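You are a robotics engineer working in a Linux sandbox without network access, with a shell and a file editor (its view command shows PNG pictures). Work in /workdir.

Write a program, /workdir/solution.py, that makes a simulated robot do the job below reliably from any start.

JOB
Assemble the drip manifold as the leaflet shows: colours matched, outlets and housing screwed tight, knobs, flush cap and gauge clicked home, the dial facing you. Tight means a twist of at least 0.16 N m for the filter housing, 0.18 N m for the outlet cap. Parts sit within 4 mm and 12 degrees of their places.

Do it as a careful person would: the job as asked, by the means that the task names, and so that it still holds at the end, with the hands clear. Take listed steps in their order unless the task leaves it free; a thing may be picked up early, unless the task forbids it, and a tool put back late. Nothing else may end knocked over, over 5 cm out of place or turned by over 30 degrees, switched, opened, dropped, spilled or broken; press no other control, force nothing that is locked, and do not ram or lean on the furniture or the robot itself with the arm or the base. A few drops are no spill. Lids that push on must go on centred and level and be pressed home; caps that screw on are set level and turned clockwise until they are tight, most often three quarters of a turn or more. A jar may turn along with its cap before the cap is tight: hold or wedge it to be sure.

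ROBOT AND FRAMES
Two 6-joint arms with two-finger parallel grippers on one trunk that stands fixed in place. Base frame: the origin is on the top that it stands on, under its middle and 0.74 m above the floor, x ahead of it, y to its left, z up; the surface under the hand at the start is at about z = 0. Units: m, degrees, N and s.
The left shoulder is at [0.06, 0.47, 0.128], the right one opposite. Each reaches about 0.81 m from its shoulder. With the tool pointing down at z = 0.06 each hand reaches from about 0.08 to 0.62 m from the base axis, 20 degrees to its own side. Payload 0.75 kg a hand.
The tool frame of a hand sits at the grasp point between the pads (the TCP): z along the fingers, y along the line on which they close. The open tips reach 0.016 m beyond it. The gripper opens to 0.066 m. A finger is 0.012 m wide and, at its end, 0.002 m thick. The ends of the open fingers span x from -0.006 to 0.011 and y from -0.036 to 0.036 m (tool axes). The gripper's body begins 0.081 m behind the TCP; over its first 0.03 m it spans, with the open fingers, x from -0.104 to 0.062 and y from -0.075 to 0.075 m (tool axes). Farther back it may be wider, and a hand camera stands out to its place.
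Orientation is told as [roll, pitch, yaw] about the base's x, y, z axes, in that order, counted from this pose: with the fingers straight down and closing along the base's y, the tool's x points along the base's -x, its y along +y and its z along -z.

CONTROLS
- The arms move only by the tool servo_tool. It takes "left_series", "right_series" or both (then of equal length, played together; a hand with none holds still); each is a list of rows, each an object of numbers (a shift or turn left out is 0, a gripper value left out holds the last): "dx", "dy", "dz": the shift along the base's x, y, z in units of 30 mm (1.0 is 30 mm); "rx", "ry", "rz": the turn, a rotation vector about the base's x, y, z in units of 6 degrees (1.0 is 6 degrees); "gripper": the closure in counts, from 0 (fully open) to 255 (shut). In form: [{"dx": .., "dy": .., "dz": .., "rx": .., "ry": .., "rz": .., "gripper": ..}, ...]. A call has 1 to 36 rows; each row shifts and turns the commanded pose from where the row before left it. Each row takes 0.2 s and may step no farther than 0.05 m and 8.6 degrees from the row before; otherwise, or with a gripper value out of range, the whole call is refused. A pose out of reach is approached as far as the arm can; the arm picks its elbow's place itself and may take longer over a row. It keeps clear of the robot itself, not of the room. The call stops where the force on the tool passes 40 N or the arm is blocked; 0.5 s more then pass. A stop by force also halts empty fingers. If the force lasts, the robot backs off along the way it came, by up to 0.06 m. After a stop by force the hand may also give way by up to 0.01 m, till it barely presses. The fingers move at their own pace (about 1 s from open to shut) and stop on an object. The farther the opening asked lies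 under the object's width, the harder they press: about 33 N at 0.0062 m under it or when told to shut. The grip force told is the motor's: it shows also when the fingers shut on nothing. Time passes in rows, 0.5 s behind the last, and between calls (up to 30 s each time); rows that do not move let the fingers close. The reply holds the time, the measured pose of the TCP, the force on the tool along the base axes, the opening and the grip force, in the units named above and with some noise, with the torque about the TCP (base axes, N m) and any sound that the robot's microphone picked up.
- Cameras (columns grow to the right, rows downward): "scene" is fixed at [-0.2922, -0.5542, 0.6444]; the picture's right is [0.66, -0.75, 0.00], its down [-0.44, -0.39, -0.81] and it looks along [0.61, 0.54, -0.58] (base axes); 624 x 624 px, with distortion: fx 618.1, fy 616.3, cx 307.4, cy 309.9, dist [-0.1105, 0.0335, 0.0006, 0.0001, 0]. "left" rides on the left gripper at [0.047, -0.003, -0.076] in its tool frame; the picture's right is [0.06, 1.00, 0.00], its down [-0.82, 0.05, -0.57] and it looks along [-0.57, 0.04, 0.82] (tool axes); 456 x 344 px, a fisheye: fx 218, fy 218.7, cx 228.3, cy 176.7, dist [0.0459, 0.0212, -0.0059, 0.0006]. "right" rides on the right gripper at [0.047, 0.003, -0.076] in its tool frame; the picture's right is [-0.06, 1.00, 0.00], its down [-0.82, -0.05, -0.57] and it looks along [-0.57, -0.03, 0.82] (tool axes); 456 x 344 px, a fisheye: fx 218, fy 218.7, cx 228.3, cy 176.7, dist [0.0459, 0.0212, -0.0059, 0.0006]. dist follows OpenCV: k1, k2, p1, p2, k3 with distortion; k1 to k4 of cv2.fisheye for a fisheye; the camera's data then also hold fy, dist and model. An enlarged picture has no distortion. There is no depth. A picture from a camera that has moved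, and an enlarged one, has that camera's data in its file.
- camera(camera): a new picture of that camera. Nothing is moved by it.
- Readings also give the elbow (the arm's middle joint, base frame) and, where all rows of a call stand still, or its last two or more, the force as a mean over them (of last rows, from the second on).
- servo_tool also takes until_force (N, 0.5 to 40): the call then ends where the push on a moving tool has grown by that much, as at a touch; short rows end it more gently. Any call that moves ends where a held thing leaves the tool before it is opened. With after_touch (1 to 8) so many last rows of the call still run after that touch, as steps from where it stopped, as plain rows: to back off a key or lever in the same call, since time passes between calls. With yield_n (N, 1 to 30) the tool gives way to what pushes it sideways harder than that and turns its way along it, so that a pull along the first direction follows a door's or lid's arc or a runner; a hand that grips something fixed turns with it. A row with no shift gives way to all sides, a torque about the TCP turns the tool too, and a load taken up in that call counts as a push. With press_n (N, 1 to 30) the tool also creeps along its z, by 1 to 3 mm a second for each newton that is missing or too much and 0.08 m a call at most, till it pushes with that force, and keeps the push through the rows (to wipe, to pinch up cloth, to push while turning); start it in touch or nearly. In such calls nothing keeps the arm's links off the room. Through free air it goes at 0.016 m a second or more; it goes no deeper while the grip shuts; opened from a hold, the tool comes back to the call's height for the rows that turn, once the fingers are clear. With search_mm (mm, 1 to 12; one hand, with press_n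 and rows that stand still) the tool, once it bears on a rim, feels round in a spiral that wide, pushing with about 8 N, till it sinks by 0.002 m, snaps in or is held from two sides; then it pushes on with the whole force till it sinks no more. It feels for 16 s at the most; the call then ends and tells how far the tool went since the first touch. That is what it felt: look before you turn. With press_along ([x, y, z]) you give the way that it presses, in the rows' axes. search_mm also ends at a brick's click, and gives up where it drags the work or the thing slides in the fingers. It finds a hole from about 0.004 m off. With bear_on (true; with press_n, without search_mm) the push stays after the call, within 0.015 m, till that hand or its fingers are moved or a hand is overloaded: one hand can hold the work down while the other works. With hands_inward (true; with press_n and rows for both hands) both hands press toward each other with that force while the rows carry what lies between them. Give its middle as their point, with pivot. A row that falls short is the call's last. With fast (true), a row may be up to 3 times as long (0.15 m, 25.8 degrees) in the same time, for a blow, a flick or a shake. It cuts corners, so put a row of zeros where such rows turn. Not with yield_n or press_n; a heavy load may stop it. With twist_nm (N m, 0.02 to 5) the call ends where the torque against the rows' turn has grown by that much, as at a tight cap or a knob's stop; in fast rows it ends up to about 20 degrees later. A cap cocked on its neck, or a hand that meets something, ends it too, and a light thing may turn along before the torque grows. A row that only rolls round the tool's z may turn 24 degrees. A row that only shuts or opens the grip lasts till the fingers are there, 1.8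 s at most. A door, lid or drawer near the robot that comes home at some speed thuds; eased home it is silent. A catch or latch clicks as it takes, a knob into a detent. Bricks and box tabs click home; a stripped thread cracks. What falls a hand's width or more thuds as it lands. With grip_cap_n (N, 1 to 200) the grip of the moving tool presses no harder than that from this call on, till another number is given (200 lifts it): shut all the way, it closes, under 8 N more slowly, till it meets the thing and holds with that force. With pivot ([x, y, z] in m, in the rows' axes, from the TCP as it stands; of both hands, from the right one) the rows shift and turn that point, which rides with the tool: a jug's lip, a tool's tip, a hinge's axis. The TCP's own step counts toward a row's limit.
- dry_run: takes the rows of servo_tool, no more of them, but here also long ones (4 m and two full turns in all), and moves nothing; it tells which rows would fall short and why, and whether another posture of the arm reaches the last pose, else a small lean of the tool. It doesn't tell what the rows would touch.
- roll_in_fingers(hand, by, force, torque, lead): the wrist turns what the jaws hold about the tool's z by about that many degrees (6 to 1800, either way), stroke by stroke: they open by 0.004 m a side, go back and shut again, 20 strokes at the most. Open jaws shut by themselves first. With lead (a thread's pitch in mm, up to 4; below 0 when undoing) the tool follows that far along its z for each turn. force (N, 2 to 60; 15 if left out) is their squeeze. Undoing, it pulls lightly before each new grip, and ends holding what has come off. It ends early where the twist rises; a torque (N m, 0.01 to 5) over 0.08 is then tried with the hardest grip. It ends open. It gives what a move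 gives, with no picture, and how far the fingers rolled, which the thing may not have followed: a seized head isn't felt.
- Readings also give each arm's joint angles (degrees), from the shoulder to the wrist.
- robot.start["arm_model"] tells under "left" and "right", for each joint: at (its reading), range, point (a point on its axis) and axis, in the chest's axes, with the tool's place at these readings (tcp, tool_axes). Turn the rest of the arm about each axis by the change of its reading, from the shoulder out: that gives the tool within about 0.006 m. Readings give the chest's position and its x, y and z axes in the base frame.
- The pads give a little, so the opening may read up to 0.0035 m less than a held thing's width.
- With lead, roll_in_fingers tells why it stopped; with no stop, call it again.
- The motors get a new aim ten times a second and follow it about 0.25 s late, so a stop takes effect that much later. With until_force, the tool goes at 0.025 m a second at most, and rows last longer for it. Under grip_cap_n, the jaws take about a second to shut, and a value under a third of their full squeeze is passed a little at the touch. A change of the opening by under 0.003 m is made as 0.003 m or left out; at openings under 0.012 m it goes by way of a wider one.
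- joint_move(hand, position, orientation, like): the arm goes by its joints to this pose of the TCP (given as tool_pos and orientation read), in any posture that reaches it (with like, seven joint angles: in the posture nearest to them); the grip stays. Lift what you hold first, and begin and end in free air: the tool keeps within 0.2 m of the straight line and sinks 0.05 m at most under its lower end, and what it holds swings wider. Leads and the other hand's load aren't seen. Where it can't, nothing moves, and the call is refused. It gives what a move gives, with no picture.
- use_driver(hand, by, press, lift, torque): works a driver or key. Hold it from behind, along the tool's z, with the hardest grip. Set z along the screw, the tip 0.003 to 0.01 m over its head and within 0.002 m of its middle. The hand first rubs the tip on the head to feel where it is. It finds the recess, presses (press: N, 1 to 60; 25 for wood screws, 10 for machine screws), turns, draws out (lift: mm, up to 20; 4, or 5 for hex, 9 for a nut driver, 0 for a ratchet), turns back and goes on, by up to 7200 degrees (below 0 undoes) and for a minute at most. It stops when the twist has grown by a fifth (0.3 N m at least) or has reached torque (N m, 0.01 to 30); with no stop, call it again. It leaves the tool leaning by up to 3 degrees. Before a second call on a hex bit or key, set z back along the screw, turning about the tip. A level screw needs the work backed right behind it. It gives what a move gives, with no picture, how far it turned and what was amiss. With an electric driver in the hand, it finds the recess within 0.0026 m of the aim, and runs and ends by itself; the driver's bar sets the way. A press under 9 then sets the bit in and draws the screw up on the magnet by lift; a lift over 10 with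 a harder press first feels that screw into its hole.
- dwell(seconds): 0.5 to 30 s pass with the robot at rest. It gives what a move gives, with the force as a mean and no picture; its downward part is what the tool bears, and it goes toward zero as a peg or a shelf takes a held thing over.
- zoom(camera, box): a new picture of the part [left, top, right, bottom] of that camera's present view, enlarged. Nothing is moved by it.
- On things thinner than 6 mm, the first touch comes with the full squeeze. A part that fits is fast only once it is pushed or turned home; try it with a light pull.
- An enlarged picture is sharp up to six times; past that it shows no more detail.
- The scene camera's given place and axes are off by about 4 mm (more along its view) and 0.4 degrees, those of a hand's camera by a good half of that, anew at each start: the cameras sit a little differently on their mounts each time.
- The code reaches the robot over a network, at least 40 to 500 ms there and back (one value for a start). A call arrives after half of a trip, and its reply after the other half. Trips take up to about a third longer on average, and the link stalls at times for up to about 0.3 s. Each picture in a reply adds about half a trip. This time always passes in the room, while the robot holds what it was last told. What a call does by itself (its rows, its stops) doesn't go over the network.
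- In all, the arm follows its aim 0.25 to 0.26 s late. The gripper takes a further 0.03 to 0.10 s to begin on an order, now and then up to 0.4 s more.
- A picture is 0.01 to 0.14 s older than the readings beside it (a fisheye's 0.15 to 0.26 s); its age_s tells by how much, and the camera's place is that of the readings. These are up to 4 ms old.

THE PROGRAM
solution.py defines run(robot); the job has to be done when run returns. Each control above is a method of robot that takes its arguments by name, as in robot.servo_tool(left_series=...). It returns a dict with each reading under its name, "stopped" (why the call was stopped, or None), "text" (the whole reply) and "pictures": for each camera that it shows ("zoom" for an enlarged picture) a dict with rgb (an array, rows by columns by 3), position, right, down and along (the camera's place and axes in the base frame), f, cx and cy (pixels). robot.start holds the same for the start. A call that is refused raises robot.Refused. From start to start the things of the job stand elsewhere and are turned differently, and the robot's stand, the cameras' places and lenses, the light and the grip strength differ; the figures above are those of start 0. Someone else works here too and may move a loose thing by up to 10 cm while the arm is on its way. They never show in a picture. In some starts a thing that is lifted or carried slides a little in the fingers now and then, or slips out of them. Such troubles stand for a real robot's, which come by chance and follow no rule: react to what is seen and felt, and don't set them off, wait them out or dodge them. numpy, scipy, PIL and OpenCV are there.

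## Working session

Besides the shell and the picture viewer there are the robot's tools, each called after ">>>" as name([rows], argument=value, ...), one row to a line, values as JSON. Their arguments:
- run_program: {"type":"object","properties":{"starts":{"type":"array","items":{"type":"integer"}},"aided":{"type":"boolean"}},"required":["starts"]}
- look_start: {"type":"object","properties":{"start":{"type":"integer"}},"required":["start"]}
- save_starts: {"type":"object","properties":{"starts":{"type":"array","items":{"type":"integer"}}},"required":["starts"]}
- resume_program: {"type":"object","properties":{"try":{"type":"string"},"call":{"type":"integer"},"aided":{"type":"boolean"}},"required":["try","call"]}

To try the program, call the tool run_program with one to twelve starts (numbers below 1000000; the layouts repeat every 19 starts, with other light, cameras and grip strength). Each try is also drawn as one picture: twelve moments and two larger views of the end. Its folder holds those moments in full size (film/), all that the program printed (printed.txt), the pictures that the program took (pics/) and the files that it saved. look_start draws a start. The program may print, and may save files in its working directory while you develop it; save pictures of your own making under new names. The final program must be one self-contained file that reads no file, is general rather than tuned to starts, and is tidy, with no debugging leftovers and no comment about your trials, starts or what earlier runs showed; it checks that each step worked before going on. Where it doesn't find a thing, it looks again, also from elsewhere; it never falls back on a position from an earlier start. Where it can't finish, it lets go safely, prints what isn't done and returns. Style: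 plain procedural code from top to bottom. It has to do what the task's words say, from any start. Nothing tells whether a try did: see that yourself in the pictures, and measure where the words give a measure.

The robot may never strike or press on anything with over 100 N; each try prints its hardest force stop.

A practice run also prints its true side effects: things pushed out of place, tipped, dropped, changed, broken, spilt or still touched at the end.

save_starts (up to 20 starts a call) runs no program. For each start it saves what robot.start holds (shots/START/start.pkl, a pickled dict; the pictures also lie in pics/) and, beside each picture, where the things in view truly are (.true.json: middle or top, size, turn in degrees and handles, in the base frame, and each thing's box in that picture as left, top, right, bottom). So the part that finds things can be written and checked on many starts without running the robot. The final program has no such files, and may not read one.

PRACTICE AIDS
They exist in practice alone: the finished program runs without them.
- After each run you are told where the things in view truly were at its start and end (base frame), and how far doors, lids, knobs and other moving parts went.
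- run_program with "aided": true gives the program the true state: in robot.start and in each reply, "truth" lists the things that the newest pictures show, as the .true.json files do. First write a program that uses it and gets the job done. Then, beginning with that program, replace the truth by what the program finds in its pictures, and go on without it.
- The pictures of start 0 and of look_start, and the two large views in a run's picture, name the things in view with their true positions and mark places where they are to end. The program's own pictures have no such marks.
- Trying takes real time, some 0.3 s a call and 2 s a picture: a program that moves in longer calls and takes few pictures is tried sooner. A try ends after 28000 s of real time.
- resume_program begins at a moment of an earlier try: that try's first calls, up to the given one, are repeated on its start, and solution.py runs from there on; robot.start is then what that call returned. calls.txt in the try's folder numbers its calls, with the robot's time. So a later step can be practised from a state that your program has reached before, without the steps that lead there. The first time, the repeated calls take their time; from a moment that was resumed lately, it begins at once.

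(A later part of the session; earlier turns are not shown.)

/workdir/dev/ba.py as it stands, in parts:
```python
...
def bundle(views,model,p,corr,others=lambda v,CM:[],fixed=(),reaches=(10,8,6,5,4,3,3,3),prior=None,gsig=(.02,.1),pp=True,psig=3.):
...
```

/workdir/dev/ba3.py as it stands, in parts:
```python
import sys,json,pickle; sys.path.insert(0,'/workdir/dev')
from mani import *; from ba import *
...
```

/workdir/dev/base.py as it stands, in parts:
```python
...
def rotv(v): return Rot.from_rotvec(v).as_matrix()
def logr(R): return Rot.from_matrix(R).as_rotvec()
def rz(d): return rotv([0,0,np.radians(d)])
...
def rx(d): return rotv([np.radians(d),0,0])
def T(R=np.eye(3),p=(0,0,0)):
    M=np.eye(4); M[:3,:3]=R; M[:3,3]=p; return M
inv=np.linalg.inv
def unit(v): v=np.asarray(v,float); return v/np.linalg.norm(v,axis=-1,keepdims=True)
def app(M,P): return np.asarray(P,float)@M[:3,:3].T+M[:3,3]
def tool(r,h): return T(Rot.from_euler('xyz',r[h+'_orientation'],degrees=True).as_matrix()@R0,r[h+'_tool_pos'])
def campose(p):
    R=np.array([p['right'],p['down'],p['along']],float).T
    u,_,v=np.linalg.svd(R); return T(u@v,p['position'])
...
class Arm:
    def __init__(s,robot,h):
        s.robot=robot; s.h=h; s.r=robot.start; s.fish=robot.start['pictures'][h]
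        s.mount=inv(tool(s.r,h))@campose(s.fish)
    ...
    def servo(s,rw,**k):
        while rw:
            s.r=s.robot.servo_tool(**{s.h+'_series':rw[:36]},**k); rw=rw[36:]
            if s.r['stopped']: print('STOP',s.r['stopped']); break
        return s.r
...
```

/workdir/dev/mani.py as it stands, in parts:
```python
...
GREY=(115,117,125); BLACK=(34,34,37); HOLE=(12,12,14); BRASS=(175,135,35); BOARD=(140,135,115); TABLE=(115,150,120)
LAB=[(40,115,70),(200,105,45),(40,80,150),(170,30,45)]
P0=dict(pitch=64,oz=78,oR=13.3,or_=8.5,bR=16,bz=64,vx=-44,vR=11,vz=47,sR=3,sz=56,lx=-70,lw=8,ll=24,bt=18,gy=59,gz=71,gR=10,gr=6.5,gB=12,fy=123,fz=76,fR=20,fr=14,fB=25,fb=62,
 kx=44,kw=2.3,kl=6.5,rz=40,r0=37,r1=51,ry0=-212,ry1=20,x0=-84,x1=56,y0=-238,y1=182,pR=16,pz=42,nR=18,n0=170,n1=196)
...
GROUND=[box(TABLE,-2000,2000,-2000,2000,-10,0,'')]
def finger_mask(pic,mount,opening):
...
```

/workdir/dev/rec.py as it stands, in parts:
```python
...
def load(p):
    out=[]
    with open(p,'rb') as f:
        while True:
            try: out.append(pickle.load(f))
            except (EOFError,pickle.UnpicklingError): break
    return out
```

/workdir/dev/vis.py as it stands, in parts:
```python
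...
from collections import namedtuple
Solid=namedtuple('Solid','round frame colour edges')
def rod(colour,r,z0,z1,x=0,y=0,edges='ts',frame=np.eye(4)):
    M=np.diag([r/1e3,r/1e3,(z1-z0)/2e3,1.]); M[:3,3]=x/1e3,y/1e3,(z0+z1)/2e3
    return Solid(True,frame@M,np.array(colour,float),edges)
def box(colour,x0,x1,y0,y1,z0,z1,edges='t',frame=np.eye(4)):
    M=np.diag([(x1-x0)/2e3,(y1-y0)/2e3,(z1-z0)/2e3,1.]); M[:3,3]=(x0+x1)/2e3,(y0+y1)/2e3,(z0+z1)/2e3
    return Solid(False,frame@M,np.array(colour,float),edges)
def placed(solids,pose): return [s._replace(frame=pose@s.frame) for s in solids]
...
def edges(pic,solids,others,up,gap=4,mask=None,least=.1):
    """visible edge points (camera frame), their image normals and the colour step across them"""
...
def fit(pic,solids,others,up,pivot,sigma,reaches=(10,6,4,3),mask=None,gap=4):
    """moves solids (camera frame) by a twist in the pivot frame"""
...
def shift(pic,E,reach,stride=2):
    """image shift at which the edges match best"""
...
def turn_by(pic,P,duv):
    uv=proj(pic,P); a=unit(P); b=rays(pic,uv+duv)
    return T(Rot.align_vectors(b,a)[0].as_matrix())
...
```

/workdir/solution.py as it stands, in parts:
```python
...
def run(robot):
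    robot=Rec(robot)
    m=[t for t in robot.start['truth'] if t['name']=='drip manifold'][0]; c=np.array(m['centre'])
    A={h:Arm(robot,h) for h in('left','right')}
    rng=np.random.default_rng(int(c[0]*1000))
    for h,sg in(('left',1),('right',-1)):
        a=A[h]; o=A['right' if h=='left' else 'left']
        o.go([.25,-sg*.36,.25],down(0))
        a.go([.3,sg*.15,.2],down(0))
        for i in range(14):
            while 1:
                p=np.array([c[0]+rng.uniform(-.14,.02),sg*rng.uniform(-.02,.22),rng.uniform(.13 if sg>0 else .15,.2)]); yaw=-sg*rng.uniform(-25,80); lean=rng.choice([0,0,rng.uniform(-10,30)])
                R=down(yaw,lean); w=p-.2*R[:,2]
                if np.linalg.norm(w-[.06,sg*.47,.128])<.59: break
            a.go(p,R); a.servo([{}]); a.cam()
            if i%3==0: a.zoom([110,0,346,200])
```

```bash
cd /workdir; python3 - <<'E'
import re
s=open('dev/mani.py').read()
a=s.index('P0=dict('); b=s.index('GROUND=')
s=s[:a]+'''P0=dict(pitch=64,oz=78,oR=13.35,or_=8.4,vx=-45,vR=11,vz=47,sR=3.3,sz=56,lx=-70,lw=8.5,ll=24,bt=18.3,gy=60,gz=72.3,gR=10,gr=6.4,fy=124,fz=74.2,fR=19.1,fr=13.4,fB=24,fb=62.6,
 kx=43,kw=2.6,kl=7.4,rz=42.4,r0=33.3,r1=52.6,ry0=-220,ry1=28,x0=-82,x1=58,y0=-240,y1=184,pz=37.5,nR=18.3,n0=170,n1=196)
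def manifold(p):
    g=type('o',(),p); S=[]
    alongy=T(rx(-90),(0,0,g.pz/1e3))
    S+=[box(BOARD,g.x0,g.x1,g.y0,g.y1,0,g.bt),box(BLACK,g.r0,g.r1,g.ry0,g.ry1,g.bt,g.rz,'ts'),rod(GREY,16.5,-215,g.n0,edges='',frame=alongy),rod(BRASS,g.nR,g.n0,g.n1,edges='tbs',frame=alongy),rod(GREY,19,-236,-215,edges='',frame=alongy)]
    for k in range(4):
        y=-k*g.pitch
        S+=[box(LAB[k],g.lx-g.lw,g.lx+g.lw,y-g.ll,y+g.ll,g.bt,g.bt+.05),rod(GREY,16,g.pz,63,0,y,''),rod((135,137,145),g.oR,63,g.oz,0,y,'t'),rod((45,46,50),g.or_,g.oz,g.oz+.05,0,y,'t'),
            rod(GREY,g.vR,g.bt,g.vz,g.vx,y,'t'),rod(BRASS,g.sR,g.vz,g.sz,g.vx,y,'tbs'),box(GREY,g.vx,0,y-7,y+7,24,40,''),box(HOLE,g.kx-g.kw,g.kx+g.kw,y-g.kl,y+g.kl,g.rz,g.rz+.05)]
    S+=[rod(GREY,11.8,g.pz,g.gz-1.5,0,g.gy,''),rod((45,95,170),g.gR,g.gz-1.5,g.gz,0,g.gy,'t'),rod((35,36,40),g.gr,g.gz,g.gz+.05,0,g.gy,'t'),
        rod(BLACK,g.fB,g.bt,g.fb,0,g.fy,'ts'),rod(BLACK,g.fR,g.fb,g.fz,0,g.fy),rod(HOLE,g.fr,g.fz,g.fz+.05,0,g.fy,'t')]
    S+=[box(BLACK,-24,24,y-5,y+5,g.bt,g.pz+3,'') for y in(88,-32,-160)]
    return S
'''+s[b:]
open('dev/mani.py','w').write(s)
E
cat > dev/ba4.py <<'E'
import sys,pickle; sys.path.insert(0,'/workdir/dev')
from mani import *; from rec import load; from ba import *
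S=manifold(P0); allv=[]; corr={}
for s in(2,5,11,15):
    log=load(f'runs/008_start{s}/log.pkl'); st=log[0][2]
    m=[t for t in st['truth'] if t['name']=='drip manifold'][0]; Mw=T(rz(m['yaw']+90),m['centre'])@T(p=(.012,.022,-.039))
    grp=0; prev={}
    for n,kw,r in log[1:]:
        if n=='servo_tool': last=r; grp+=1
        elif n in('camera','zoom'):
            h=kw['camera']; p=list(r['pictures'].values())[0]; p['cx']-=.5; p['cy']-=.5; mount=inv(tool(st,h))@campose(st['pictures'][h])
            v=dict(pic=p,h=h,grp=(s,grp),s=s,r=last,mount=mount,mask=finger_mask(p,mount,.066),C=campose(p),Mw=Mw,am=st['arm_model'][h]); v['CM0']=inv(v['C'])@Mw
            if v['grp'] not in corr:
                best=None
                for a in((-6,-3,0,3,6) if h not in prev else (0,)):
                    CM=prev.get(h,np.eye(4))@inv(mount)@T(rz(a))@mount@v['CM0']
                    E=edges(p,placed(S,CM),placed(GROUND,CM),CM[:3,2],4,v['mask']); d,sc=shift(p,E,20)
                    if best is None or sc>best[0]: best=sc,turn_by(p,E['P'],d)@CM
                CM=best[1]; M,q,cov,E=fit(p,placed(S,CM),placed(GROUND,CM),CM[:3,2],np.eye(4),[.01]*3+[.06]*3,(8,6,4,3,3),v['mask'])
                corr[v['grp']]=prev[h]=M@CM@inv(v['CM0']); print(round(q,2),end=' ')
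            allv.append(v)
    print(np.round(mount[:3,3]*1e3,1),np.round(mount[:3,2],3))
oth=lambda v,CM:placed(GROUND,CM)
p=bundle(allv[::2],manifold,P0,{g:corr[g] for g in dict.fromkeys(v['grp'] for v in allv[::2])},oth,fixed=('oz','pitch'),reaches=(4,3,3))
S=manifold(p); out=[]
for v in allv:
    if 'dist' not in v['pic']: continue
    CM=corr[v['grp']]@v['CM0']; v['pic']['cx'],v['pic']['cy']=v['pic'].get('c0',(v['pic']['cx'],v['pic']['cy']))
    M,q,cov,E=fit(v['pic'],placed(S,CM),placed(GROUND,CM),CM[:3,2],np.eye(4),[.01]*3+[.06]*3,(3,3),v['mask'])
    out.append({k:v[k] for k in('h','s','r','mount','C','Mw','am')}|dict(CM=M@CM,q=q,cov=cov))
pickle.dump(out,open('tmp/fix.pkl','wb'))
E
python3 dev/ba4.py
python3 - <<'E'
import sys,pickle; sys.path.insert(0,'/workdir/dev')
from base import *
out=pickle.load(open('/workdir/tmp/fix.pkl','rb'))
for v in out:
    if v['s']!=5: continue
    Tt=v['Mw']@inv(v['CM'])@inv(v['mount']); Tr=v['C']@inv(v['mount']); e=inv(Tr)@Tt
    print(v['h'][0],np.round(v['r'][v['h']+'_joint angles']).astype(int),round(v['q'],2),np.round((Tt[:3,3]-Tr[:3,3])*1e3,1),np.round(np.degrees(logr(e[:3,:3])),1))
E
```

```text
0.78 0.82 0.77 0.85 0.81 0.84 0.89 0.81 0.77 0.66 0.81 0.67 0.81 0.8 0.84 0.88 0.84 0.88 0.85 0.87 0.86 0.82 0.83 0.85 0.78 0.82 0.86 0.84 [ 46.3   2.4 -74.5] [-0.575 -0.034  0.818]
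0.63 0.85 0.75 0.82 0.7 0.88 0.79 0.75 0.79 0.81 0.85 0.86 0.72 0.79 0.9 0.88 0.86 0.87 0.83 0.86 0.75 0.82 0.82 0.88 0.9 0.85 0.85 0.82 [ 47.    2.1 -74.8] [-0.573 -0.034  0.819]
0.69 0.84 0.77 0.63 0.7 0.76 0.75 0.59 0.71 0.59 0.91 0.82 0.75 0.88 0.81 0.82 0.87 0.82 0.86 0.73 0.85 0.86 0.86 0.85 0.84 0.89 0.9 0.82 [ 46.4   3.5 -74.8] [-0.575 -0.033  0.818]
0.74 0.82 0.74 0.8 0.81 0.79 0.83 0.8 0.8 0.72 0.79 0.66 0.79 0.8 0.86 0.81 0.81 0.84 0.81 0.86 0.86 0.8 0.84 0.85 0.77 0.83 0.82 0.83 [ 47.    3.4 -74.6] [-0.575 -0.033  0.817]
inl 0.88 med 0.14 pp [0.01 0.08 0.75 0.62]
oR=13.32(0.03) or_=8.15(0.03) vx=-45.29(0.07) vR=11.36(0.05) vz=47.11(0.12) sR=3.17(0.02) sz=55.52(0.15) lx=-69.94(0.13) lw=8.35(0.02) ll=23.93(0.03) bt=18.07(0.16) gy=60.11(0.10) gz=72.04(0.13) gR=10.00(0.09) gr=6.07(0.07) fy=124.15(0.11) fz=74.15(0.13) fR=18.76(0.06) fr=13.50(0.05) fB=23.70(0.05) fb=62.05(0.34) kx=42.72(0.13) kw=2.66(0.06) kl=7.37(0.07) rz=42.00(0.15) r0=33.04(0.11) r1=52.12(0.13) ry0=-219.81(0.12) ry1=27.51(0.12) x0=-81.78(0.13) x1=57.73(0.40) y0=-242.09(0.18) y1=184.08(0.46) pz=38.20(0.24) nR=16.96(0.07) n0=170.34(0.17) n1=196.29(0.21)
l [37 15  0 77  0 89 19] 0.68 [3.2 0.  4.5] [ 1.3  1.2 -1.8]
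l [61 15  0 82 -5 83 76] 0.84 [1.9 1.  5.2] [-0.3  2.  -2.1]
l [51 40  0 47  0 92 73] 0.76 [2.3 1.2 4.1] [-0.   2.  -1.8]
l [ 57   4   0  96 -18  61  44] 0.82 [1.4 2.  3. ] [ 0.6  1.4 -2.6]
l [40 20  0 73  0 84 43] 0.72 [3.1 0.7 4.1] [ 0.8  1.7 -1.9]
l [59 36  0 54  0 91 70] 0.89 [1.7 1.8 4.4] [ 0.2  1.8 -1.8]
l [ 46   8   0  95  10  62 -27] 0.79 [2.1 0.7 4.9] [ 1.3 -0.4 -2.7]
l [ 38  15   0  78   1  85 -36] 0.76 [ 2.3 -0.5  4.1] [ 1.6 -0.6 -2. ]
l [47 14  0 80  0 87 23] 0.81 [2.1 0.  4.3] [ 1.3  1.  -1.9]
l [50  4  0 97 -8 67 32] 0.82 [1.7 0.9 3.9] [ 0.9  1.3 -2.5]
l [63 14  0 85 -9 70 44] 0.86 [1.5 1.9 3.8] [ 0.8  1.4 -2.4]
l [54 20  0 82  0 79 70] 0.86 [1.7 1.3 4.6] [ 0.1  1.8 -2.2]
l [39 23  0 70  0 87 59] 0.71 [3.1 0.8 4. ] [ 0.3  2.  -1.8]
l [43 10  0 96  1 76 12] 0.81 [ 1.7 -0.3  4.4] [ 1.3  0.8 -2.3]
r [42 16  0 76  1 88 -8] 0.9 [ 0.5 -1.9  3.9] [-0.2  0.8  1.6]
r [ 65  38   0  42   0 100  51] 0.88 [ 0.8 -1.8  5.3] [0.5 0.4 1.7]
r [ 54  16   0  84 -15  56  33] 0.85 [ 0.5 -2.6  2.8] [0.3 0.5 1.6]
r [57 16  0 75  0 89 47] 0.87 [ 0.5 -2.2  5.1] [0.3 0.5 1.5]
r [ 34  18   0  80   1  83 -25] 0.83 [ 0.3 -2.5  3.3] [-0.5  0.8  1.5]
r [45 11  0 92 -1 79 56] 0.84 [-0.3 -0.8  5.1] [0.9 0.6 1.5]
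r [ 28  -3   0 105  24  58 -48] 0.76 [-0.3 -2.1  2.2] [-0.7  0.6  1.4]
r [43  8  0 87 -1 84 18] 0.91 [-0.3 -2.9  3.2] [-0.1  0.4  1.4]
r [46 33  0 53 -1 94 61] 0.82 [-0.6 -1.5  3.8] [0.7 0.4 1.6]
r [52 24  0 71  1 88 61] 0.88 [-0.4 -1.4  4.3] [0.6 0.3 1.5]
r [46  8  0 89 -2 72 18] 0.91 [-0.1 -2.4  3.2] [0.2 0.6 1.5]
r [55 19  0 75  1 84  0] 0.83 [ 1.2 -2.5  4.3] [-0.1  0.6  1.6]
r [56 26  0 66  0 89 -6] 0.85 [ 1.4 -2.6  4.7] [-0.2  0.6  1.5]
r [52 29  0 56  0 95 -9] 0.83 [ 1.2 -2.7  4.5] [-0.3  0.7  1.6]
```

```bash
cd /workdir; cat > dev/kin.py <<'E'
import sys,pickle; sys.path.insert(0,'/workdir/dev')
from base import *
out=pickle.load(open('/workdir/tmp/fix.pkl','rb'))
def axes(am,q):
    M=T(p=(0,0,.128)); A=[]
    for j in(0,1,3,4,5,6):
        p=app(M,am['point'][j]); a=M[:3,:3]@np.array(am['axis'][j]); A.append((p,a))
        R=rotv(a*np.radians(q[j]-am['at'][j])); M=T(R,p-R@p)@M
    return A
np.set_printoptions(precision=2,suppress=True,linewidth=200)
for s in(2,5,11,15):
  for h in('left','right'):
    V=[v for v in out if v['s']==s and v['h']==h]
    for mode in (0,1):
        Js,rs=[],[]
        for v in V:
            Tt=v['Mw']@inv(v['CM'])@inv(v['mount']); Tr=v['C']@inv(v['mount']); p=Tr[:3,3]
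            e=np.r_[Tt[:3,3]-p,logr(Tt[:3,:3]@Tr[:3,:3].T)]
            A=axes(v['am'],v['r'][h+'_joint angles']); cols=[np.r_[np.cross(a,p-o),a] for o,a in A]
            masses=[(A[1][0]*.4+A[2][0]*.6,.8,1),(A[2][0]*.5+A[4][0]*.5,.8,2),(A[4][0]*.5+p*.5,.8,4)]
            tau=[sum(np.cross(c-A[j][0],[0,0,-9.81*m])@A[j][1] for c,m,k in masses if k>=j) for j in range(6)]
            cols+=[cols[j]*tau[j]*mode for j in(1,2,3,4)]
            R=Tr[:3,:3]; cols+=[np.r_[R[:,i],0,0,0] for i in range(3)]+[np.r_[np.cross(R[:,i],p-v['C'][:3,3]),R[:,i]] for i in range(3)]
            cols+=[np.eye(6)[0],np.eye(6)[1],np.r_[np.cross([0,0,1],p-v['Mw'][:3,3]),0,0,1]]
            W=np.array([1/.0004]*3+[1/.002]*3); Js.append(np.array(cols).T*W[:,None]); rs.append(e*W)
        J=np.vstack(Js); r=np.concatenate(rs); sig=np.r_[[.01,.01,.01,.03,.03,.06],[.002,.005,.02,.02],[.002]*3,[.004]*3,.0005,.0005,.005]
        x=np.linalg.solve(J.T@J+np.diag(1/sig**2),J.T@r); res=(r-J@x).reshape(-1,6)/W
        print(s,h[0],mode,'rms',res[:,:3].std(0)*1e3,np.degrees(res[:,3:].std(0)),'dq',np.degrees(x[:6]),'sag',np.degrees(x[6:10]),'mnt',x[10:13]*1e3,np.degrees(x[13:16]))
E
python3 dev/kin.py
```

```text
2 l 0 rms [0.55 0.27 0.42] [0.13 0.12 0.07] dq [-1.27  0.18 -0.46  2.09  1.79 -1.29] sag [0. 0. 0. 0.] mnt [-0.59  0.66 -5.5 ] [0.03 0.14 0.01]
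2 l 1 rms [0.5  0.24 0.4 ] [0.12 0.13 0.06] dq [-1.29  0.4  -0.14  2.12  1.68 -1.28] sag [-0.02 -0.08 -0.59 -0.54] mnt [-0.54  0.62 -6.42] [0.   0.17 0.01]
2 r 0 rms [0.26 0.23 0.3 ] [0.09 0.06 0.04] dq [ 1.2   0.33 -0.42 -2.53 -0.57 -0.19] sag [0. 0. 0. 0.] mnt [ 0.64  0.33 -3.18] [-0.01 -0.07 -0.  ]
2 r 1 rms [0.24 0.21 0.25] [0.06 0.06 0.04] dq [ 1.2   0.23  0.06 -2.52 -0.64 -0.15] sag [ 0.01 -0.1   0.11 -0.42] mnt [ 0.65  0.4  -3.74] [-0.   -0.09 -0.01]
5 l 0 rms [0.41 0.23 0.41] [0.07 0.12 0.06] dq [-0.83  0.26 -0.54  1.73  0.64  1.52] sag [0. 0. 0. 0.] mnt [-1.12 -0.44 -3.7 ] [-0.16  0.14 -0.01]
5 l 1 rms [0.37 0.22 0.41] [0.06 0.12 0.04] dq [-0.84  0.41 -0.1   1.74  0.57  1.53] sag [-0.01 -0.11 -0.41 -0.4 ] mnt [-1.07 -0.48 -4.35] [-0.16  0.15 -0.01]
5 r 0 rms [0.22 0.37 0.64] [0.14 0.11 0.07] dq [-0.19  0.06 -0.4  -0.03  1.07  1.38] sag [0. 0. 0. 0.] mnt [ 1.1  -0.67 -2.63] [-0.11 -0.01  0.01]
5 r 1 rms [0.25 0.4  0.58] [0.14 0.11 0.07] dq [-0.21  0.5  -0.26 -0.01  1.11  1.3 ] sag [-0.05 -0.08  0.11 -0.14] mnt [ 1.09 -0.67 -2.94] [-0.11 -0.05  0.01]
11 l 0 rms [0.34 0.52 0.3 ] [0.11 0.12 0.07] dq [-1.58 -0.19  0.25  2.57  1.38  4.16] sag [0. 0. 0. 0.] mnt [ 0.26  0.49 -2.12] [-0.    0.01 -0.02]
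11 l 1 rms [0.3  0.43 0.27] [0.08 0.12 0.05] dq [-1.58  0.05  0.26  2.57  1.19  4.21] sag [-0.02  0.02 -0.63 -1.1 ] mnt [ 0.35  0.45 -3.4 ] [-0.    0.06 -0.02]
11 r 0 rms [0.56 0.61 1.05] [0.15 0.19 0.12] dq [-0.41 -0.97  0.08  2.92 -1.41 -0.91] sag [0. 0. 0. 0.] mnt [ 0.32  0.63 -1.69] [-0.06  0.13 -0.01]
11 r 1 rms [0.53 0.62 1.05] [0.15 0.2  0.12] dq [-0.4  -1.08 -0.15  2.89 -1.35 -0.89] sag [ 0.01  0.07  0.71 -0.1 ] mnt [ 0.26  0.68 -1.35] [-0.09  0.13 -0.01]
15 l 0 rms [0.41 0.29 0.4 ] [0.12 0.15 0.09] dq [-0.35  0.16 -0.38  0.05  1.09 -1.13] sag [0. 0. 0. 0.] mnt [-1.22  0.38 -2.67] [-0.06  0.36  0.  ]
15 l 1 rms [0.39 0.3  0.38] [0.1  0.14 0.07] dq [-0.37  0.42 -0.37  0.09  0.98 -1.12] sag [-0.02 -0.   -0.6  -0.39] mnt [-1.19  0.37 -3.51] [-0.08  0.38  0.  ]
15 r 0 rms [0.22 0.17 0.3 ] [0.1  0.06 0.05] dq [-0.25  0.4  -0.39  0.2   0.5   0.85] sag [0. 0. 0. 0.] mnt [ 4.02  0.85 -1.53] [-0.02  0.06 -0.  ]
15 r 1 rms [0.19 0.15 0.24] [0.08 0.07 0.05] dq [-0.25  0.28 -0.03  0.2   0.43  0.87] sag [ 0.02 -0.07 -0.06 -0.32] mnt [ 4.05  0.91 -1.95] [-0.01  0.05 -0.  ]
```

```bash
cd /workdir; cat > dev/fric.py <<'E'
import sys,pickle; sys.path.insert(0,'/workdir/dev')
from base import *; from rec import load
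np.set_printoptions(precision=2,suppress=True,linewidth=200)
def fk(am,q):
    M=T(p=(0,0,.128)); A=[]
    for k,j in enumerate((0,1,3,4,5,6)):
        p=app(M,am['point'][j]); a=M[:3,:3]@unit(am['axis'][j]); A.append((p,a))
        R=rotv(a*(q[k]-np.radians(am['at'][j]))); M=T(R,p-R@p)@M
    X=M@T(np.array(am['tool_axes']).T,am['tcp'])
    return X,np.array([np.r_[np.cross(a,X[:3,3]-o),a] for o,a in A]).T
def ik(am,X,q):
    for i in range(8):
        Y,J=fk(am,q); q=q+np.linalg.lstsq(J,np.r_[X[:3,3]-Y[:3,3],logr(X[:3,:3]@Y[:3,:3].T)],rcond=None)[0]
    return q
def run(name,h,every=1):
    log=load(f'runs/{name}/log.pkl'); st=log[0][2]; am=st['arm_model'][h]; cmd=tool(st,h); qp=None; n=0
    for nm,kw,r in log[1:]:
        if nm!='servo_tool' or h+'_series' not in kw: continue
        for w in kw[h+'_series']:
            cmd=T(rotv(np.radians([6*w.get(k,0) for k in('rx','ry','rz')]))@cmd[:3,:3],cmd[:3,3]+[.03*w.get(k,0) for k in('dx','dy','dz')])
        q0=np.radians(r[h+'_joint angles'])[[0,1,3,4,5,6]]; q=ik(am,tool(r,h),q0); qc=ik(am,cmd,q0); n+=1
        if qp is not None and n%every==0: print('q',np.degrees(q).round(),'dq',np.degrees(q-qp),'lag',np.degrees(qc-q))
        qp=q
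if __name__=='__main__':
    run('005_start0','left',5); print(); run('008_start5','right',2)
E
python3 dev/fric.py
cat > dev/ba5.py <<'E'
import sys,pickle; sys.path.insert(0,'/workdir/dev')
from mani import *; from rec import load; from ba import *
fix=pickle.load(open('tmp/fix.pkl','rb'))
for s in(2,5,15):
    log=load(f'runs/008_start{s}/log.pkl'); st=log[0][2]; pics=[list(r['pictures'].values())[0] for n,k,r in log[1:] if n=='camera']; F=[f for f in fix if f['s']==s]
    for t in st['truth']:
        if t['name'] not in('filter screen','outlet cap','flush cap') or t['centre'][0]<.24 or abs(t['centre'][1])>.15: continue
        c=app(inv(F[0]['Mw']),t['centre'])*1e3
        def model(p):
            fr=T(p=np.array([p['x'],p['y'],p['z']])/1e3)
            if t['name']=='filter screen': return [rod((120,122,135),12.3,0,51,edges='',frame=fr),rod((185,185,185),12.7,51,58,edges='t',frame=fr),rod((70,70,70),8.5,58,58.05,frame=fr)]
            if t['name']=='flush cap': return [rod((180,135,30),11,0,15,edges='t',frame=fr)]
            return [rod(BLACK,18,0,23,edges='ts',frame=fr)]
        V=[dict(pic=p,grp=0,CM0=f['CM'],mask=finger_mask(p,f['mount'],.066)) for p,f in zip(pics,F)]
        print(s,t['name'],c); bundle(V,model,dict(x=c[0],y=c[1],z=0),{0:np.eye(4)},lambda v,CM:placed(GROUND,CM@T(p=(0,0,-.005))),reaches=(6,6,4,3,3),gsig=(1e-7,1e-7),pp=False)
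E
python3 dev/ba5.py
```

```text
q [51. 27. 63. -0. 91. 51.] dq [-0.01  0.08 -0.27 -0.    0.19 -0.01] lag [ 0.06  0.6  -0.91  0.11  0.65  0.06]
q [52. 27. 61. -0. 93. 51.] dq [ 0.04  0.02 -0.05 -0.06  0.11  0.03] lag [-0.04  0.45 -1.1   0.22  0.7  -0.04]
q [52. 27. 61. -0. 92. 51.] dq [ 0.    0.08 -0.06  0.   -0.02  0.  ] lag [-0.    0.38 -0.06  0.17 -0.05  0.  ]
q [52. 27. 63. -0. 91. 52.] dq [ 0.03 -0.    0.33 -0.06 -0.25  0.03] lag [-0.06  0.3  -0.45  0.22  0.2  -0.06]
q [52. 27. 64. -0. 89. 52.] dq [-0.02  0.02  0.2  -0.02 -0.36 -0.02] lag [-0.06  0.25 -0.2   0.23  0.13 -0.06]
q [52. 27. 65. -0. 89. 52.] dq [ 0.01  0.07 -0.14 -0.05  0.28  0.01] lag [-0.08  0.21 -1.04  0.26  0.65 -0.08]
q [51. 27. 63. -0. 90. 51.] dq [-0.13  0.07 -0.72  0.03  0.28 -0.13] lag [-0.22  0.61 -0.97  0.23  0.55 -0.22]
q [51. 28. 61. -0. 91. 51.] dq [-0.16  0.33 -0.52 -0.    0.19 -0.16] lag [-0.36  0.7  -0.98  0.24  0.61 -0.35]
q [50. 29. 60. -0. 91. 50.] dq [ 0.01  0.02 -0.03  0.    0.01  0.01] lag [ 0.06  0.26 -0.31  0.17  0.32  0.07]
q [51. 29. 62. -0. 91. 51.] dq [ 0.21  0.06  0.33 -0.04 -0.17  0.2 ] lag [ 0.07 -0.91 -0.14  0.26  0.1   0.08]
q [52. 28. 63. -0. 90. 52.] dq [ 0.07 -0.15  0.2   0.   -0.04  0.07] lag [ 0.15 -1.71  0.09  0.23 -0.12  0.17]
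q [52. 27. 65. -0. 89. 52.] dq [-0.02 -0.1   0.14  0.06 -0.12 -0.02] lag [-0.   -1.24 -0.85  0.23  0.5   0.01]
q [52. 27. 64. -0. 90. 52.] dq [-0.12  0.04 -0.63  0.03  0.23 -0.12] lag [-0.29 -0.1  -1.2   0.21  0.7  -0.28]
q [51. 27. 65. -0. 90. 51.] dq [-0.21 -0.02  0.75  0.05 -0.17 -0.22] lag [-0.2  -1.42 -0.17  0.19  0.07 -0.19]
q [51. 26. 67. -0. 89. 51.] dq [-0.11 -0.06  0.05 -0.    0.   -0.11] lag [-0.28 -1.71  0.01  0.27  0.11 -0.28]
q [51. 26. 66. -0. 89. 51.] dq [ 0.01 -0.04 -0.25  0.05  0.07  0.01] lag [ 0.15 -0.16 -1.16  0.23  0.73  0.15]
q [51. 26. 64. -0. 90. 51.] dq [ 0.11  0.43 -0.67  0.    0.24  0.11] lag [ 0.12  0.73 -1.01  0.25  0.61  0.12]
q [52. 28. 62. -0. 91. 52.] dq [ 0.19  0.37 -0.52  0.    0.14  0.19] lag [ 0.03  0.75 -1.11  0.25  0.69  0.03]
q [52. 28. 62. -0. 91. 52.] dq [-0.17 -0.06  0.58  0.03 -0.24 -0.17] lag [-0.17 -0.18 -0.51  0.25  0.38 -0.17]

q [53.  6. 88. -0. 86. 53.] dq [ 23.77  32.41 -21.65  -0.55 -10.28  23.33] lag [ 0.05  1.55 -0.86 -0.06 -0.11  0.05]
q [42. 16. 77.  1. 88. -8.] dq [-0.01  0.04 -0.08 -0.    0.04 -0.01] lag [ 0.47  1.03 -0.51 -1.1  -0.56  0.34]
q [ 65.  38.  42.  -0. 100.  51.] dq [ 0.12  0.05 -0.08  0.    0.02  0.42] lag [ 0.24  1.07 -1.1  -0.23  0.49  0.11]
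q [ 54.  16.  85. -15.  56.  33.] dq [-0.04 -0.05  0.13  0.05 -0.11 -0.14] lag [ 0.12 -1.04  0.07 -1.48 -0.27  1.28]
q [57. 16. 75. -0. 89. 47.] dq [ 0.1  -0.09  0.11  0.07 -0.09  0.09] lag [ 0.21  0.32 -0.06 -0.27 -0.32  0.36]
q [ 34.  18.  80.   1.  83. -25.] dq [-0.03 -0.04  0.01  0.04 -0.07 -0.04] lag [ 0.7   0.42  0.5  -1.37 -1.91  1.03]
q [45. 11. 92. -1. 79. 56.] dq [ 0.01 -0.04  0.05  0.   -0.02  0.01] lag [ 0.13 -0.61  0.23 -0.17 -0.52  0.15]
q [ 28.  -3. 105.  24.  58. -48.] dq [-0.01 -0.02  0.03  0.   -0.   -0.01] lag [ 0.77 -1.33  1.45 -1.22 -2.14  0.89]
q [43.  8. 87. -1. 84. 18.] dq [ 0.02  0.02 -0.07 -0.    0.05  0.02] lag [ 0.56  1.08 -0.24 -0.84 -0.41  0.49]
q [45. 33. 53. -1. 94. 61.] dq [ 0.01  0.02 -0.03  0.    0.01  0.01] lag [ 0.    1.11 -1.09  0.28  0.38  0.22]
q [52. 24. 71.  1. 88. 61.] dq [ 0.01 -0.04  0.07  0.   -0.03  0.01] lag [ 0.2  -1.03  0.22 -0.02 -0.3  -0.09]
q [46.  8. 89. -2. 72. 18.] dq [ 0.02 -0.06  0.09 -0.04 -0.13  0.03] lag [ 0.35 -1.01  0.89 -0.99 -1.17  0.61]
q [55. 19. 75.  1. 84.  0.] dq [ 0.   -0.03  0.01 -0.   -0.08  0.  ] lag [ 0.32  0.74  0.05 -1.01 -0.71  0.03]
q [56. 26. 66.  0. 89. -6.] dq [-0.   -0.03  0.03  0.01 -0.1  -0.1 ] lag [ 0.4   0.6   0.06 -1.27 -0.92  0.13]
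q [52. 29. 56.  0. 95. -9.] dq [-0.09  0.1  -0.26 -0.    0.16 -0.09] lag [ 0.43  0.3   0.71 -1.57 -1.35  0.48]
2 filter screen [-138.  -73.   29.]
inl 0.89 med 0.46 pp [0. 0. 0. 0.]
x=-137.01(0.07) y=-73.43(0.09) z=0.64(0.13)
5 flush cap [-136.  -52.    8.]
inl 0.99 med 0.22 pp [0. 0. 0. 0.]
x=-136.14(0.14) y=-52.55(0.15) z=0.01(0.24)
15 filter screen [-166.   68.   29.]
inl 0.91 med 0.56 pp [0. 0. 0. 0.]
x=-165.53(0.09) y=67.79(0.12) z=1.17(0.20)
15 outlet cap [-197. -128.   21.]
inl 0.93 med 0.25 pp [0. 0. 0. 0.]
x=-197.52(0.10) y=-127.99(0.11) z=-0.01(0.18)
```

```bash
cd /workdir; mkdir -p src; cat > src/s1_math.py <<'E'
"""Assembles the drip manifold as its leaflet shows.

Every thing is described by a few rods and boxes. Their edges are matched with the hand cameras' pictures. That tells
where the parts lie, how they sit in the fingers and, from the manifold, where the hands truly are.
Poses are 4x4 matrices in metres, in the base frame. Shapes are given in millimetres.
"""
from collections import namedtuple
from types import SimpleNamespace

import cv2
import numpy as np
from numpy.linalg import inv, norm
from scipy.spatial.transform import Rotation

MM = 0.001
DEG = np.pi / 180
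HANDS = ('left', 'right')


class Trouble(Exception):
    """A step did not work."""


# ---------------------------------------------------------------- poses

def unit(v):
    v = np.asarray(v, float)
    return v / (norm(v, axis=-1, keepdims=True) + 1e-15)


def shifted(x=0.0, y=0.0, z=0.0):
    pose = np.eye(4)
    pose[:3, 3] = x, y, z
    return pose


def turned(x=0.0, y=0.0, z=0.0):
    """The turn by a rotation vector."""
    pose = np.eye(4)
    pose[:3, :3] = cv2.Rodrigues(np.array([x, y, z], float))[0]
    return pose


def from_twist(twist):
    return shifted(*twist[:3]) @ turned(*twist[3:])


def to_twist(pose):
    return np.r_[pose[:3, 3], Rotation.from_matrix(pose[:3, :3]).as_rotvec()]


def difference(goal, pose):
    """Shift and turn, along the base's axes, that take pose to goal."""
    return np.r_[goal[:3, 3] - pose[:3, 3], Rotation.from_matrix(goal[:3, :3] @ pose[:3, :3].T).as_rotvec()]


def carry(pose, points):
    return np.asarray(points, float) @ pose[:3, :3].T + pose[:3, 3]


def moved_to(pose, point):
    return shifted(*(point - pose[:3, 3])) @ pose


def wrap(angle):
    return (angle + np.pi) % (2 * np.pi) - np.pi


def heading(vector):
    return np.arctan2(vector[1], vector[0])


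def angle_between(a, b):
    return np.arccos(np.clip(unit(a) @ unit(b), -1, 1))


def aligning(a, b):
    """The least turn that lays direction a on direction b."""
    return turned(*unit(np.cross(a, b)) * angle_between(a, b))


def pointing(point, yaw, lean=0.0):
    """A tool pose with the fingers down, then leaned so that they point ahead, along the yaw."""
    return shifted(*point) @ turned(z=yaw) @ turned(y=np.pi - lean)

E
cat > src/s2_vision.py <<'E'

# ---------------------------------------------------------------- cameras

def project(pic, points):
    """Pixels of points that are given in the camera's frame."""
    points = np.asarray(points, float)
    if pic.get('model') == 'fisheye':
        off_axis = norm(points[..., :2], axis=-1) + 1e-12
        angle = np.arctan2(off_axis, points[..., 2])
        scale = angle * np.polyval([*pic['dist'][::-1], 1], angle ** 2) / off_axis
    else:
        scale = 1 / np.maximum(points[..., 2], 1e-4)
    return points[..., :2] * scale[..., None] * (pic['f'], pic.get('fy', pic['f'])) + (pic['cx'], pic['cy'])


def rays(pic, pixels):
    """Unit rays through pixels, in the camera's frame."""
    flat = (np.asarray(pixels, float) - (pic['cx'], pic['cy'])) / (pic['f'], pic.get('fy', pic['f']))
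    if pic.get('model') != 'fisheye':
        return unit(np.concatenate([flat, np.ones_like(flat[..., :1])], -1))
    angle = bent = norm(flat, axis=-1, keepdims=True) + 1e-12
    for _ in range(8):
        angle = bent / np.polyval([*pic['dist'][::-1], 1], angle ** 2)
    return np.concatenate([flat / bent * np.sin(angle), np.cos(angle)], -1)


def pixels_of(pic, points):
    return project(pic, carry(inv(pic['pose']), points))


def at_height(pic, pixels, z):
    """Where the rays through pixels meet a level plane."""
    eye, along = pic['pose'][:3, 3], rays(pic, pixels) @ pic['pose'][:3, :3].T
    return eye + along * ((z - eye[2]) / np.minimum(along[..., 2:], -1e-3))


def in_view(pic, pixels, margin=4):
    """Which pixels lie in the picture and beside the fingers."""
    height, width = pic['hidden'].shape
    inside = (pixels >= margin).all(-1) & (pixels < (width - margin, height - margin)).all(-1)
    u, v = np.clip(pixels.round().astype(int), 0, (width - 1, height - 1)).T
    return inside & ~pic['hidden'][v, u].T


def colours_at(pic, pixels):
    pixels = pixels.astype(np.float32)
    return cv2.remap(pic['soft'], pixels[..., 0], pixels[..., 1], cv2.INTER_LINEAR, borderMode=cv2.BORDER_REPLICATE)


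# ---------------------------------------------------------------- shapes and their edges

# A solid is the unit cylinder or the unit cube, mapped by its frame. Edges to be matched: t(op), b(ottom), s(ides).
Solid = namedtuple('Solid', 'round frame colour edges')


def rod(colour, radius, z0, z1, edges='', x=0, y=0):
    frame = shifted(x * MM, y * MM, (z0 + z1) / 2 * MM) @ np.diag([radius * MM, radius * MM, (z1 - z0) / 2 * MM, 1])
    return Solid(True, frame, np.array(colour, float), edges)


def box(colour, x0, x1, y0, y1, z0, z1, edges=''):
    low, high = np.array([x0, y0, z0]) * MM, np.array([x1, y1, z1]) * MM
    return Solid(False, shifted(*(low + high) / 2) @ np.diag([*(high - low) / 2, 1]), np.array(colour, float), edges)


def placed(shape, pose):
    return [solid._replace(frame=pose @ solid.frame) for solid in shape]


def cast(solids, along, up):
    """Depth, shaded colour and number of the solid that each ray from the origin meets."""
    depth, colour, which = np.full(len(along), 9.0), np.zeros((len(along), 3)), np.full(len(along), -1)
    for number, solid in enumerate(solids):
        middle = solid.frame[:3, 3]
        beyond = middle @ middle - (solid.frame[:3, :3] ** 2).sum()
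        near = np.flatnonzero(along @ middle > np.sqrt(beyond)) if beyond > 0 else np.arange(len(along))
        if not len(near):
            continue
        back = inv(solid.frame)
        eye, ray = back[:3, 3], along[near] @ back[:3, :3].T + 1e-12
        enter, leave = (-np.sign(ray) - eye) / ray, (np.sign(ray) - eye) / ray
        if solid.round:
            a, b = (ray[:, :2] ** 2).sum(1), ray[:, :2] @ eye[:2]
            square = b * b - a * (eye[:2] @ eye[:2] - 1)
            root = np.sqrt(np.maximum(square, 0))
            enter[:, 0] = enter[:, 1] = np.where(square > 0, (-b - root) / a, 9)
            leave[:, 0] = leave[:, 1] = (root - b) / a
        face, far = enter.argmax(1), enter.max(1)
        hit = (far < leave.min(1)) & (far > 0) & (far < depth[near])
        near, far, ray, face = near[hit], far[hit], ray[hit], face[hit]
        normal = -np.sign(ray) * np.eye(3)[face]
        if solid.round:
            normal[face < 2, :2] = (eye + ray * far[:, None])[face < 2, :2]
        depth[near], which[near] = far, number
        colour[near] = solid.colour * (0.72 + 0.28 * unit(normal @ back[:3, :3]) @ up)[:, None]
    return depth, colour, which


def outline(solid, per_radian):
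    """Points along a solid's edges as seen from the origin, and the edges' directions, on the unit solid."""
    counts = norm(solid.frame[:3, :3], axis=0) * per_radian / max(norm(solid.frame[:3, 3]), 0.05)
    points, tangents, lines = [np.zeros((0, 3))], [np.zeros((0, 3))], []
    for z, name in ((1, 't'), (-1, 'b')):
        if name in solid.edges and solid.round:
            around = np.linspace(0, 2 * np.pi, int(np.clip(6.3 * counts[0], 10, 160)), endpoint=False)
            points.append(np.c_[np.cos(around), np.sin(around), np.full(len(around), z)])
            tangents.append(np.c_[-np.sin(around), np.cos(around), 0 * around])
        elif name in solid.edges:
            lines += [((0, -1, z), 0), ((0, 1, z), 0), ((-1, 0, z), 1), ((1, 0, z), 1)]
    if 's' in solid.edges and solid.round:
        eye = inv(solid.frame)[:2, 3]
        if norm(eye) > 1.2:
            sides = heading(eye) + np.arccos(1 / norm(eye)) * np.array([-1, 1])
            lines += [((np.cos(side), np.sin(side), 0), 2) for side in sides]
    elif 's' in solid.edges:
        lines += [((x, y, 0), 2) for x in (-1, 1) for y in (-1, 1)]
    for middle, axis in lines:
        count = int(np.clip(2 * counts[axis], 2, 120))
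        tangents.append(np.tile(np.eye(3)[axis], (count, 1)))
        points.append(middle + tangents[-1] * ((np.arange(count)[:, None] + 0.5) / count * 2 - 1))
    return np.vstack(points), np.vstack(tangents)


def normals_of(pic, points, tangents):
    along = unit(project(pic, points + 1e-4 * unit(tangents)) - project(pic, points))
    return np.c_[-along[:, 1], along[:, 0]]


def visible_edges(pic, shape, pose, backdrop, spacing=4):
    """The edges that the picture should show: points in the shape's frame, normals in the picture, colour steps."""
    to_camera = inv(pic['pose'])
    solids = placed(shape, to_camera @ pose)
    outlines = [outline(solid, pic['f'] / spacing) for solid in solids]
    owner = np.concatenate([np.full(len(points), number) for number, (points, _) in enumerate(outlines)])
    points = np.vstack([carry(solid.frame, points) for solid, (points, _) in zip(solids, outlines)])
    tangents = np.vstack([tangents @ solid.frame[:3, :3].T for solid, (_, tangents) in zip(solids, outlines)])
    keep = (points[:, 2] > 0.02) & in_view(pic, project(pic, points))
    points, tangents, owner = points[keep], tangents[keep], owner[keep]
    pixels, normals = project(pic, points), normals_of(pic, points, tangents)
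    beside = rays(pic, np.vstack([pixels + normals * off for off in (0.7, -0.7, 2.2, -2.2)]))
    depth, colour, which = cast(solids + placed(backdrop, to_camera), beside, to_camera[:3, 2])
    depth, colour, which = depth.reshape(4, -1), colour.reshape(4, -1, 3), which.reshape(4, -1)
    steps = (colour[0] - colour[1]) / (colour[:2].mean((0, 2))[:, None] + 25)
    keep = (which[:2] == owner).any(0) & (which[:2] == which[2:]).all(0) & (which >= 0).all(0)
    keep &= (depth[:2].min(0) > norm(points, axis=1) * (1 - 14 / pic['f']) - MM) & (norm(steps, axis=1) > 0.12)
    return SimpleNamespace(points=carry(inv(to_camera @ pose), points[keep]), normals=normals[keep], steps=steps[keep],
                           owner=owner[keep])  #D
                           #F)


def seek_edges(pic, pixels, edges, reach):
    """How far along its normal each edge is found, and how clearly."""
    offsets = np.arange(-reach - 2, reach + 3.0)
    grid = pixels[:, None] + edges.normals[:, None] * offsets[:, None]
    sideways = edges.normals[:, None, ::-1] * (1.2, -1.2)
    profile = (colours_at(pic, grid - sideways) + colours_at(pic, grid) + colours_at(pic, grid + sideways)) / 3
    slope = profile[:, 2:] - profile[:, :-2]
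    rise = (slope * unit(edges.steps)[:, None]).sum(2)
    clarity = rise / (profile[:, 1:-1].mean(2) + 25) * np.clip(rise / (norm(slope, axis=2) + 1e-6), 0, 1) ** 2
    peak = (rise[:, 1:-1] >= rise[:, 2:]) & (rise[:, 1:-1] > rise[:, :-2])
    clarity = np.where(peak, np.minimum(clarity[:, 1:-1], 0.6 * norm(edges.steps, axis=1)[:, None]), 0)
    rows, best = np.arange(len(pixels)), (clarity * np.exp(-0.7 * (offsets[2:-2] / reach) ** 2)).argmax(1)
    before, top, after = rise[rows, best], rise[rows, best + 1], rise[rows, best + 2]
    between = np.clip(0.5 * (before - after) / np.minimum(before - 2 * top + after, -1e-6), -0.5, 0.5)
    return offsets[2:-2][best] + between, np.clip((clarity[rows, best] - 0.02) / 0.1, 0, 1)


def fit_edges(pic, edges_at, pose, doubt, reaches):
    """Moves a pose, within its covariance (of a twist in its own frame), until its edges lie on the picture's."""
    twist, prior, to_camera = np.zeros(6), inv(doubt), inv(pic['pose'])
    for turn, reach in enumerate(reaches):
        if turn % 2 == 0:
            edges = edges_at(pose @ from_twist(twist))
        if len(edges.points) < 10:
            return SimpleNamespace(pose=pose, twist=np.zeros(6), doubt=doubt, match=0.0, count=0)
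        pixels = pixels_of(pic, carry(pose @ from_twist(twist), edges.points))
        offsets, clarity = seek_edges(pic, pixels, edges, reach)
        found = pixels + edges.normals * offsets[:, None]
        for width in reach * np.array([1, 0.6, 0.4, 0.3]):
            frame = to_camera @ pose @ from_twist(twist)
            points = carry(frame, edges.points)
            pixels = project(pic, points)
            miss = ((found - pixels) * edges.normals).sum(1)
            slopes = np.stack([((project(pic, points + 1e-5 * axis) - pixels) * edges.normals).sum(1) / 1e-5
                               for axis in frame[:3, :3].T], 1)
            slopes = np.c_[slopes, np.cross(edges.points, slopes)]
            weights = clarity / (1 + (miss / width) ** 2) ** 2 / 4
            knowledge = slopes.T @ (slopes * weights[:, None]) + prior
            step = np.linalg.solve(knowledge, slopes.T @ (weights * miss) - prior @ twist)
            twist = to_twist(from_twist(twist) @ from_twist(step))
    matched = (clarity > 0.05) & (abs(miss) < max(1.5, 0.4 * reach))
    DEV.overlay(pic, pixels, matched)  #D
    return SimpleNamespace(pose=pose @ from_twist(twist), twist=twist, doubt=inv(knowledge), match=matched.mean(),
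                           count=int(matched.sum()))


def fit_shape(pic, shape, pose, backdrop, doubt, reaches=(8, 6, 4, 3)):
    return fit_edges(pic, lambda at: visible_edges(pic, shape, at, backdrop), pose, doubt, reaches)


def best_shift(pic, shape, pose, backdrop, reach, stride=2):
    """The shift in the picture, up to reach pixels, at which a shape's edges match best, and how well they do."""
    edges = visible_edges(pic, shape, pose, backdrop, 2 * stride)
    if len(edges.points) < 10:
        return np.zeros(2), 0.0
    if stride not in pic['slopes']:
        image = cv2.GaussianBlur(pic['soft'], (0, 0), 0.8 * stride)
        slopes = np.dstack([cv2.Sobel(image, -1, 1, 0), cv2.Sobel(image, -1, 0, 1)])
        pic['slopes'][stride] = slopes / (image.mean(2, keepdims=True) + 25) * (stride / 4)
    count = int(reach / stride)
    span = count * stride
    slopes = np.pad(pic['slopes'][stride], ((span, span), (span, span), (0, 0)))
    pixels = pixels_of(pic, carry(pose, edges.points)).round().astype(int)
    some = np.linspace(0, len(pixels) - 1, min(len(pixels), 250)).astype(int)
    score = 0
    for (u, v), normal, step in zip(pixels[some], edges.normals[some], unit(edges.steps[some])):
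        window = slopes[v:v + 2 * span + 1:stride, u:u + 2 * span + 1:stride]
        rise = window @ np.outer(normal, step).ravel().astype(np.float32)
        score = score + np.clip(rise, 0, 0.25) * (rise ** 2 / (np.einsum('ijk,ijk->ij', window, window) + 1e-9)) ** 2
    row, column = np.unravel_index(score.argmax(), score.shape)
    return (np.array([column, row]) - count) * stride, score.max() / len(some)


def spread(shifts, turns):
    """A covariance from standard deviations in millimetres and degrees."""
    return np.diag(np.r_[np.broadcast_to(shifts, 3) * MM, np.broadcast_to(turns, 3) * DEG] ** 2)

E
cat > dev/hooks.py <<'E'
import pickle, numpy as np, cv2, time, os
class Dev:
    n=0; on=False; last=None; ims=[]; f=None; rob=None; k=0
    def log(s,*a):
        if not s.on: return
        if s.f is None: s.f=open('dev.txt','w')
        t=[(np.array2string(np.asarray(x,float),precision=2,suppress_small=True,max_line_width=300) if isinstance(x,(np.ndarray,list)) and np.asarray(x).dtype.kind in 'fi' else f'{x:.2f}' if isinstance(x,float) else str(x)) for x in a]
        s.f.write(f'#{s.calls()} '+' '.join(t)+'\n'); s.f.flush()
    def calls(s): return s.n
    def overlay(s,pic,uv,good): pic['_ov']=(uv,good)
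    def keep(s,pic): pic.setdefault('_ovs',[]).append(pic.pop('_ov',(np.zeros((0,2)),np.zeros(0,bool))))
    def draw(s,pic):
        if '_ov' in pic: s.keep(pic)
        im=np.clip(pic['rgb'].astype(np.float32)*1.25,0,255).astype(np.uint8)
        for uv,good in pic.get('_ovs',[]):
            for p,g in zip(uv,good):
                if abs(p).max()<2000: cv2.circle(im,(int(round(p[0])),int(round(p[1]))),0 if g else 1,(0,255,0) if g else (255,0,255),-1)
        return im
    def show(s,pic,tag):
        if not s.on: return
        os.makedirs('ov',exist_ok=True); s.k+=1
        cv2.imwrite(f'ov/{pic.get("_n",0):04d}_{tag.replace(" ","_")}.jpg',s.draw(pic)[...,::-1],[1,88])
    def checkpoint(s,job,tag):
        if not s.on: return
        d={k:v for k,v in vars(job).items() if k!='robot'}
        os.makedirs('cp',exist_ok=True); pickle.dump(d,open(f'cp/{s.n}.pkl','wb')); s.log('CHECKPOINT',tag,'t',round(time.time()-s.t0),'cpu',round(time.process_time()))
DEV=Dev(); DEV.t0=time.time()
class Rec:
    def __init__(s,robot,n=0):
        s.r=robot; s.start=robot.start; s.Refused=robot.Refused; s.f=open('log.pkl','wb'); DEV.n=n; DEV.on=True; s._w('start',{},robot.start)
    def _w(s,n,kw,r):
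        r=dict(r)
        if 'pictures' in r: r['pictures']={c:{k:(v if k!='rgb' else None) for k,v in p.items()} for c,p in r['pictures'].items()}
        r.pop('scene',0); r.pop('left',0); r.pop('right',0); r.pop('zoom',0)
        pickle.dump((n,kw,r),s.f); s.f.flush()
    def __getattr__(s,n):
        fn=getattr(s.r,n)
        def g(**kw):
            try: r=fn(**kw)
            except s.Refused as e:
                DEV.log('REFUSED',n,e); raise
            DEV.n+=1; s._w(n,kw,r)
            for p in r.get('pictures',{}).values(): p['_n']=DEV.n
            return r
        return g
E
```

```text
(no output)
```

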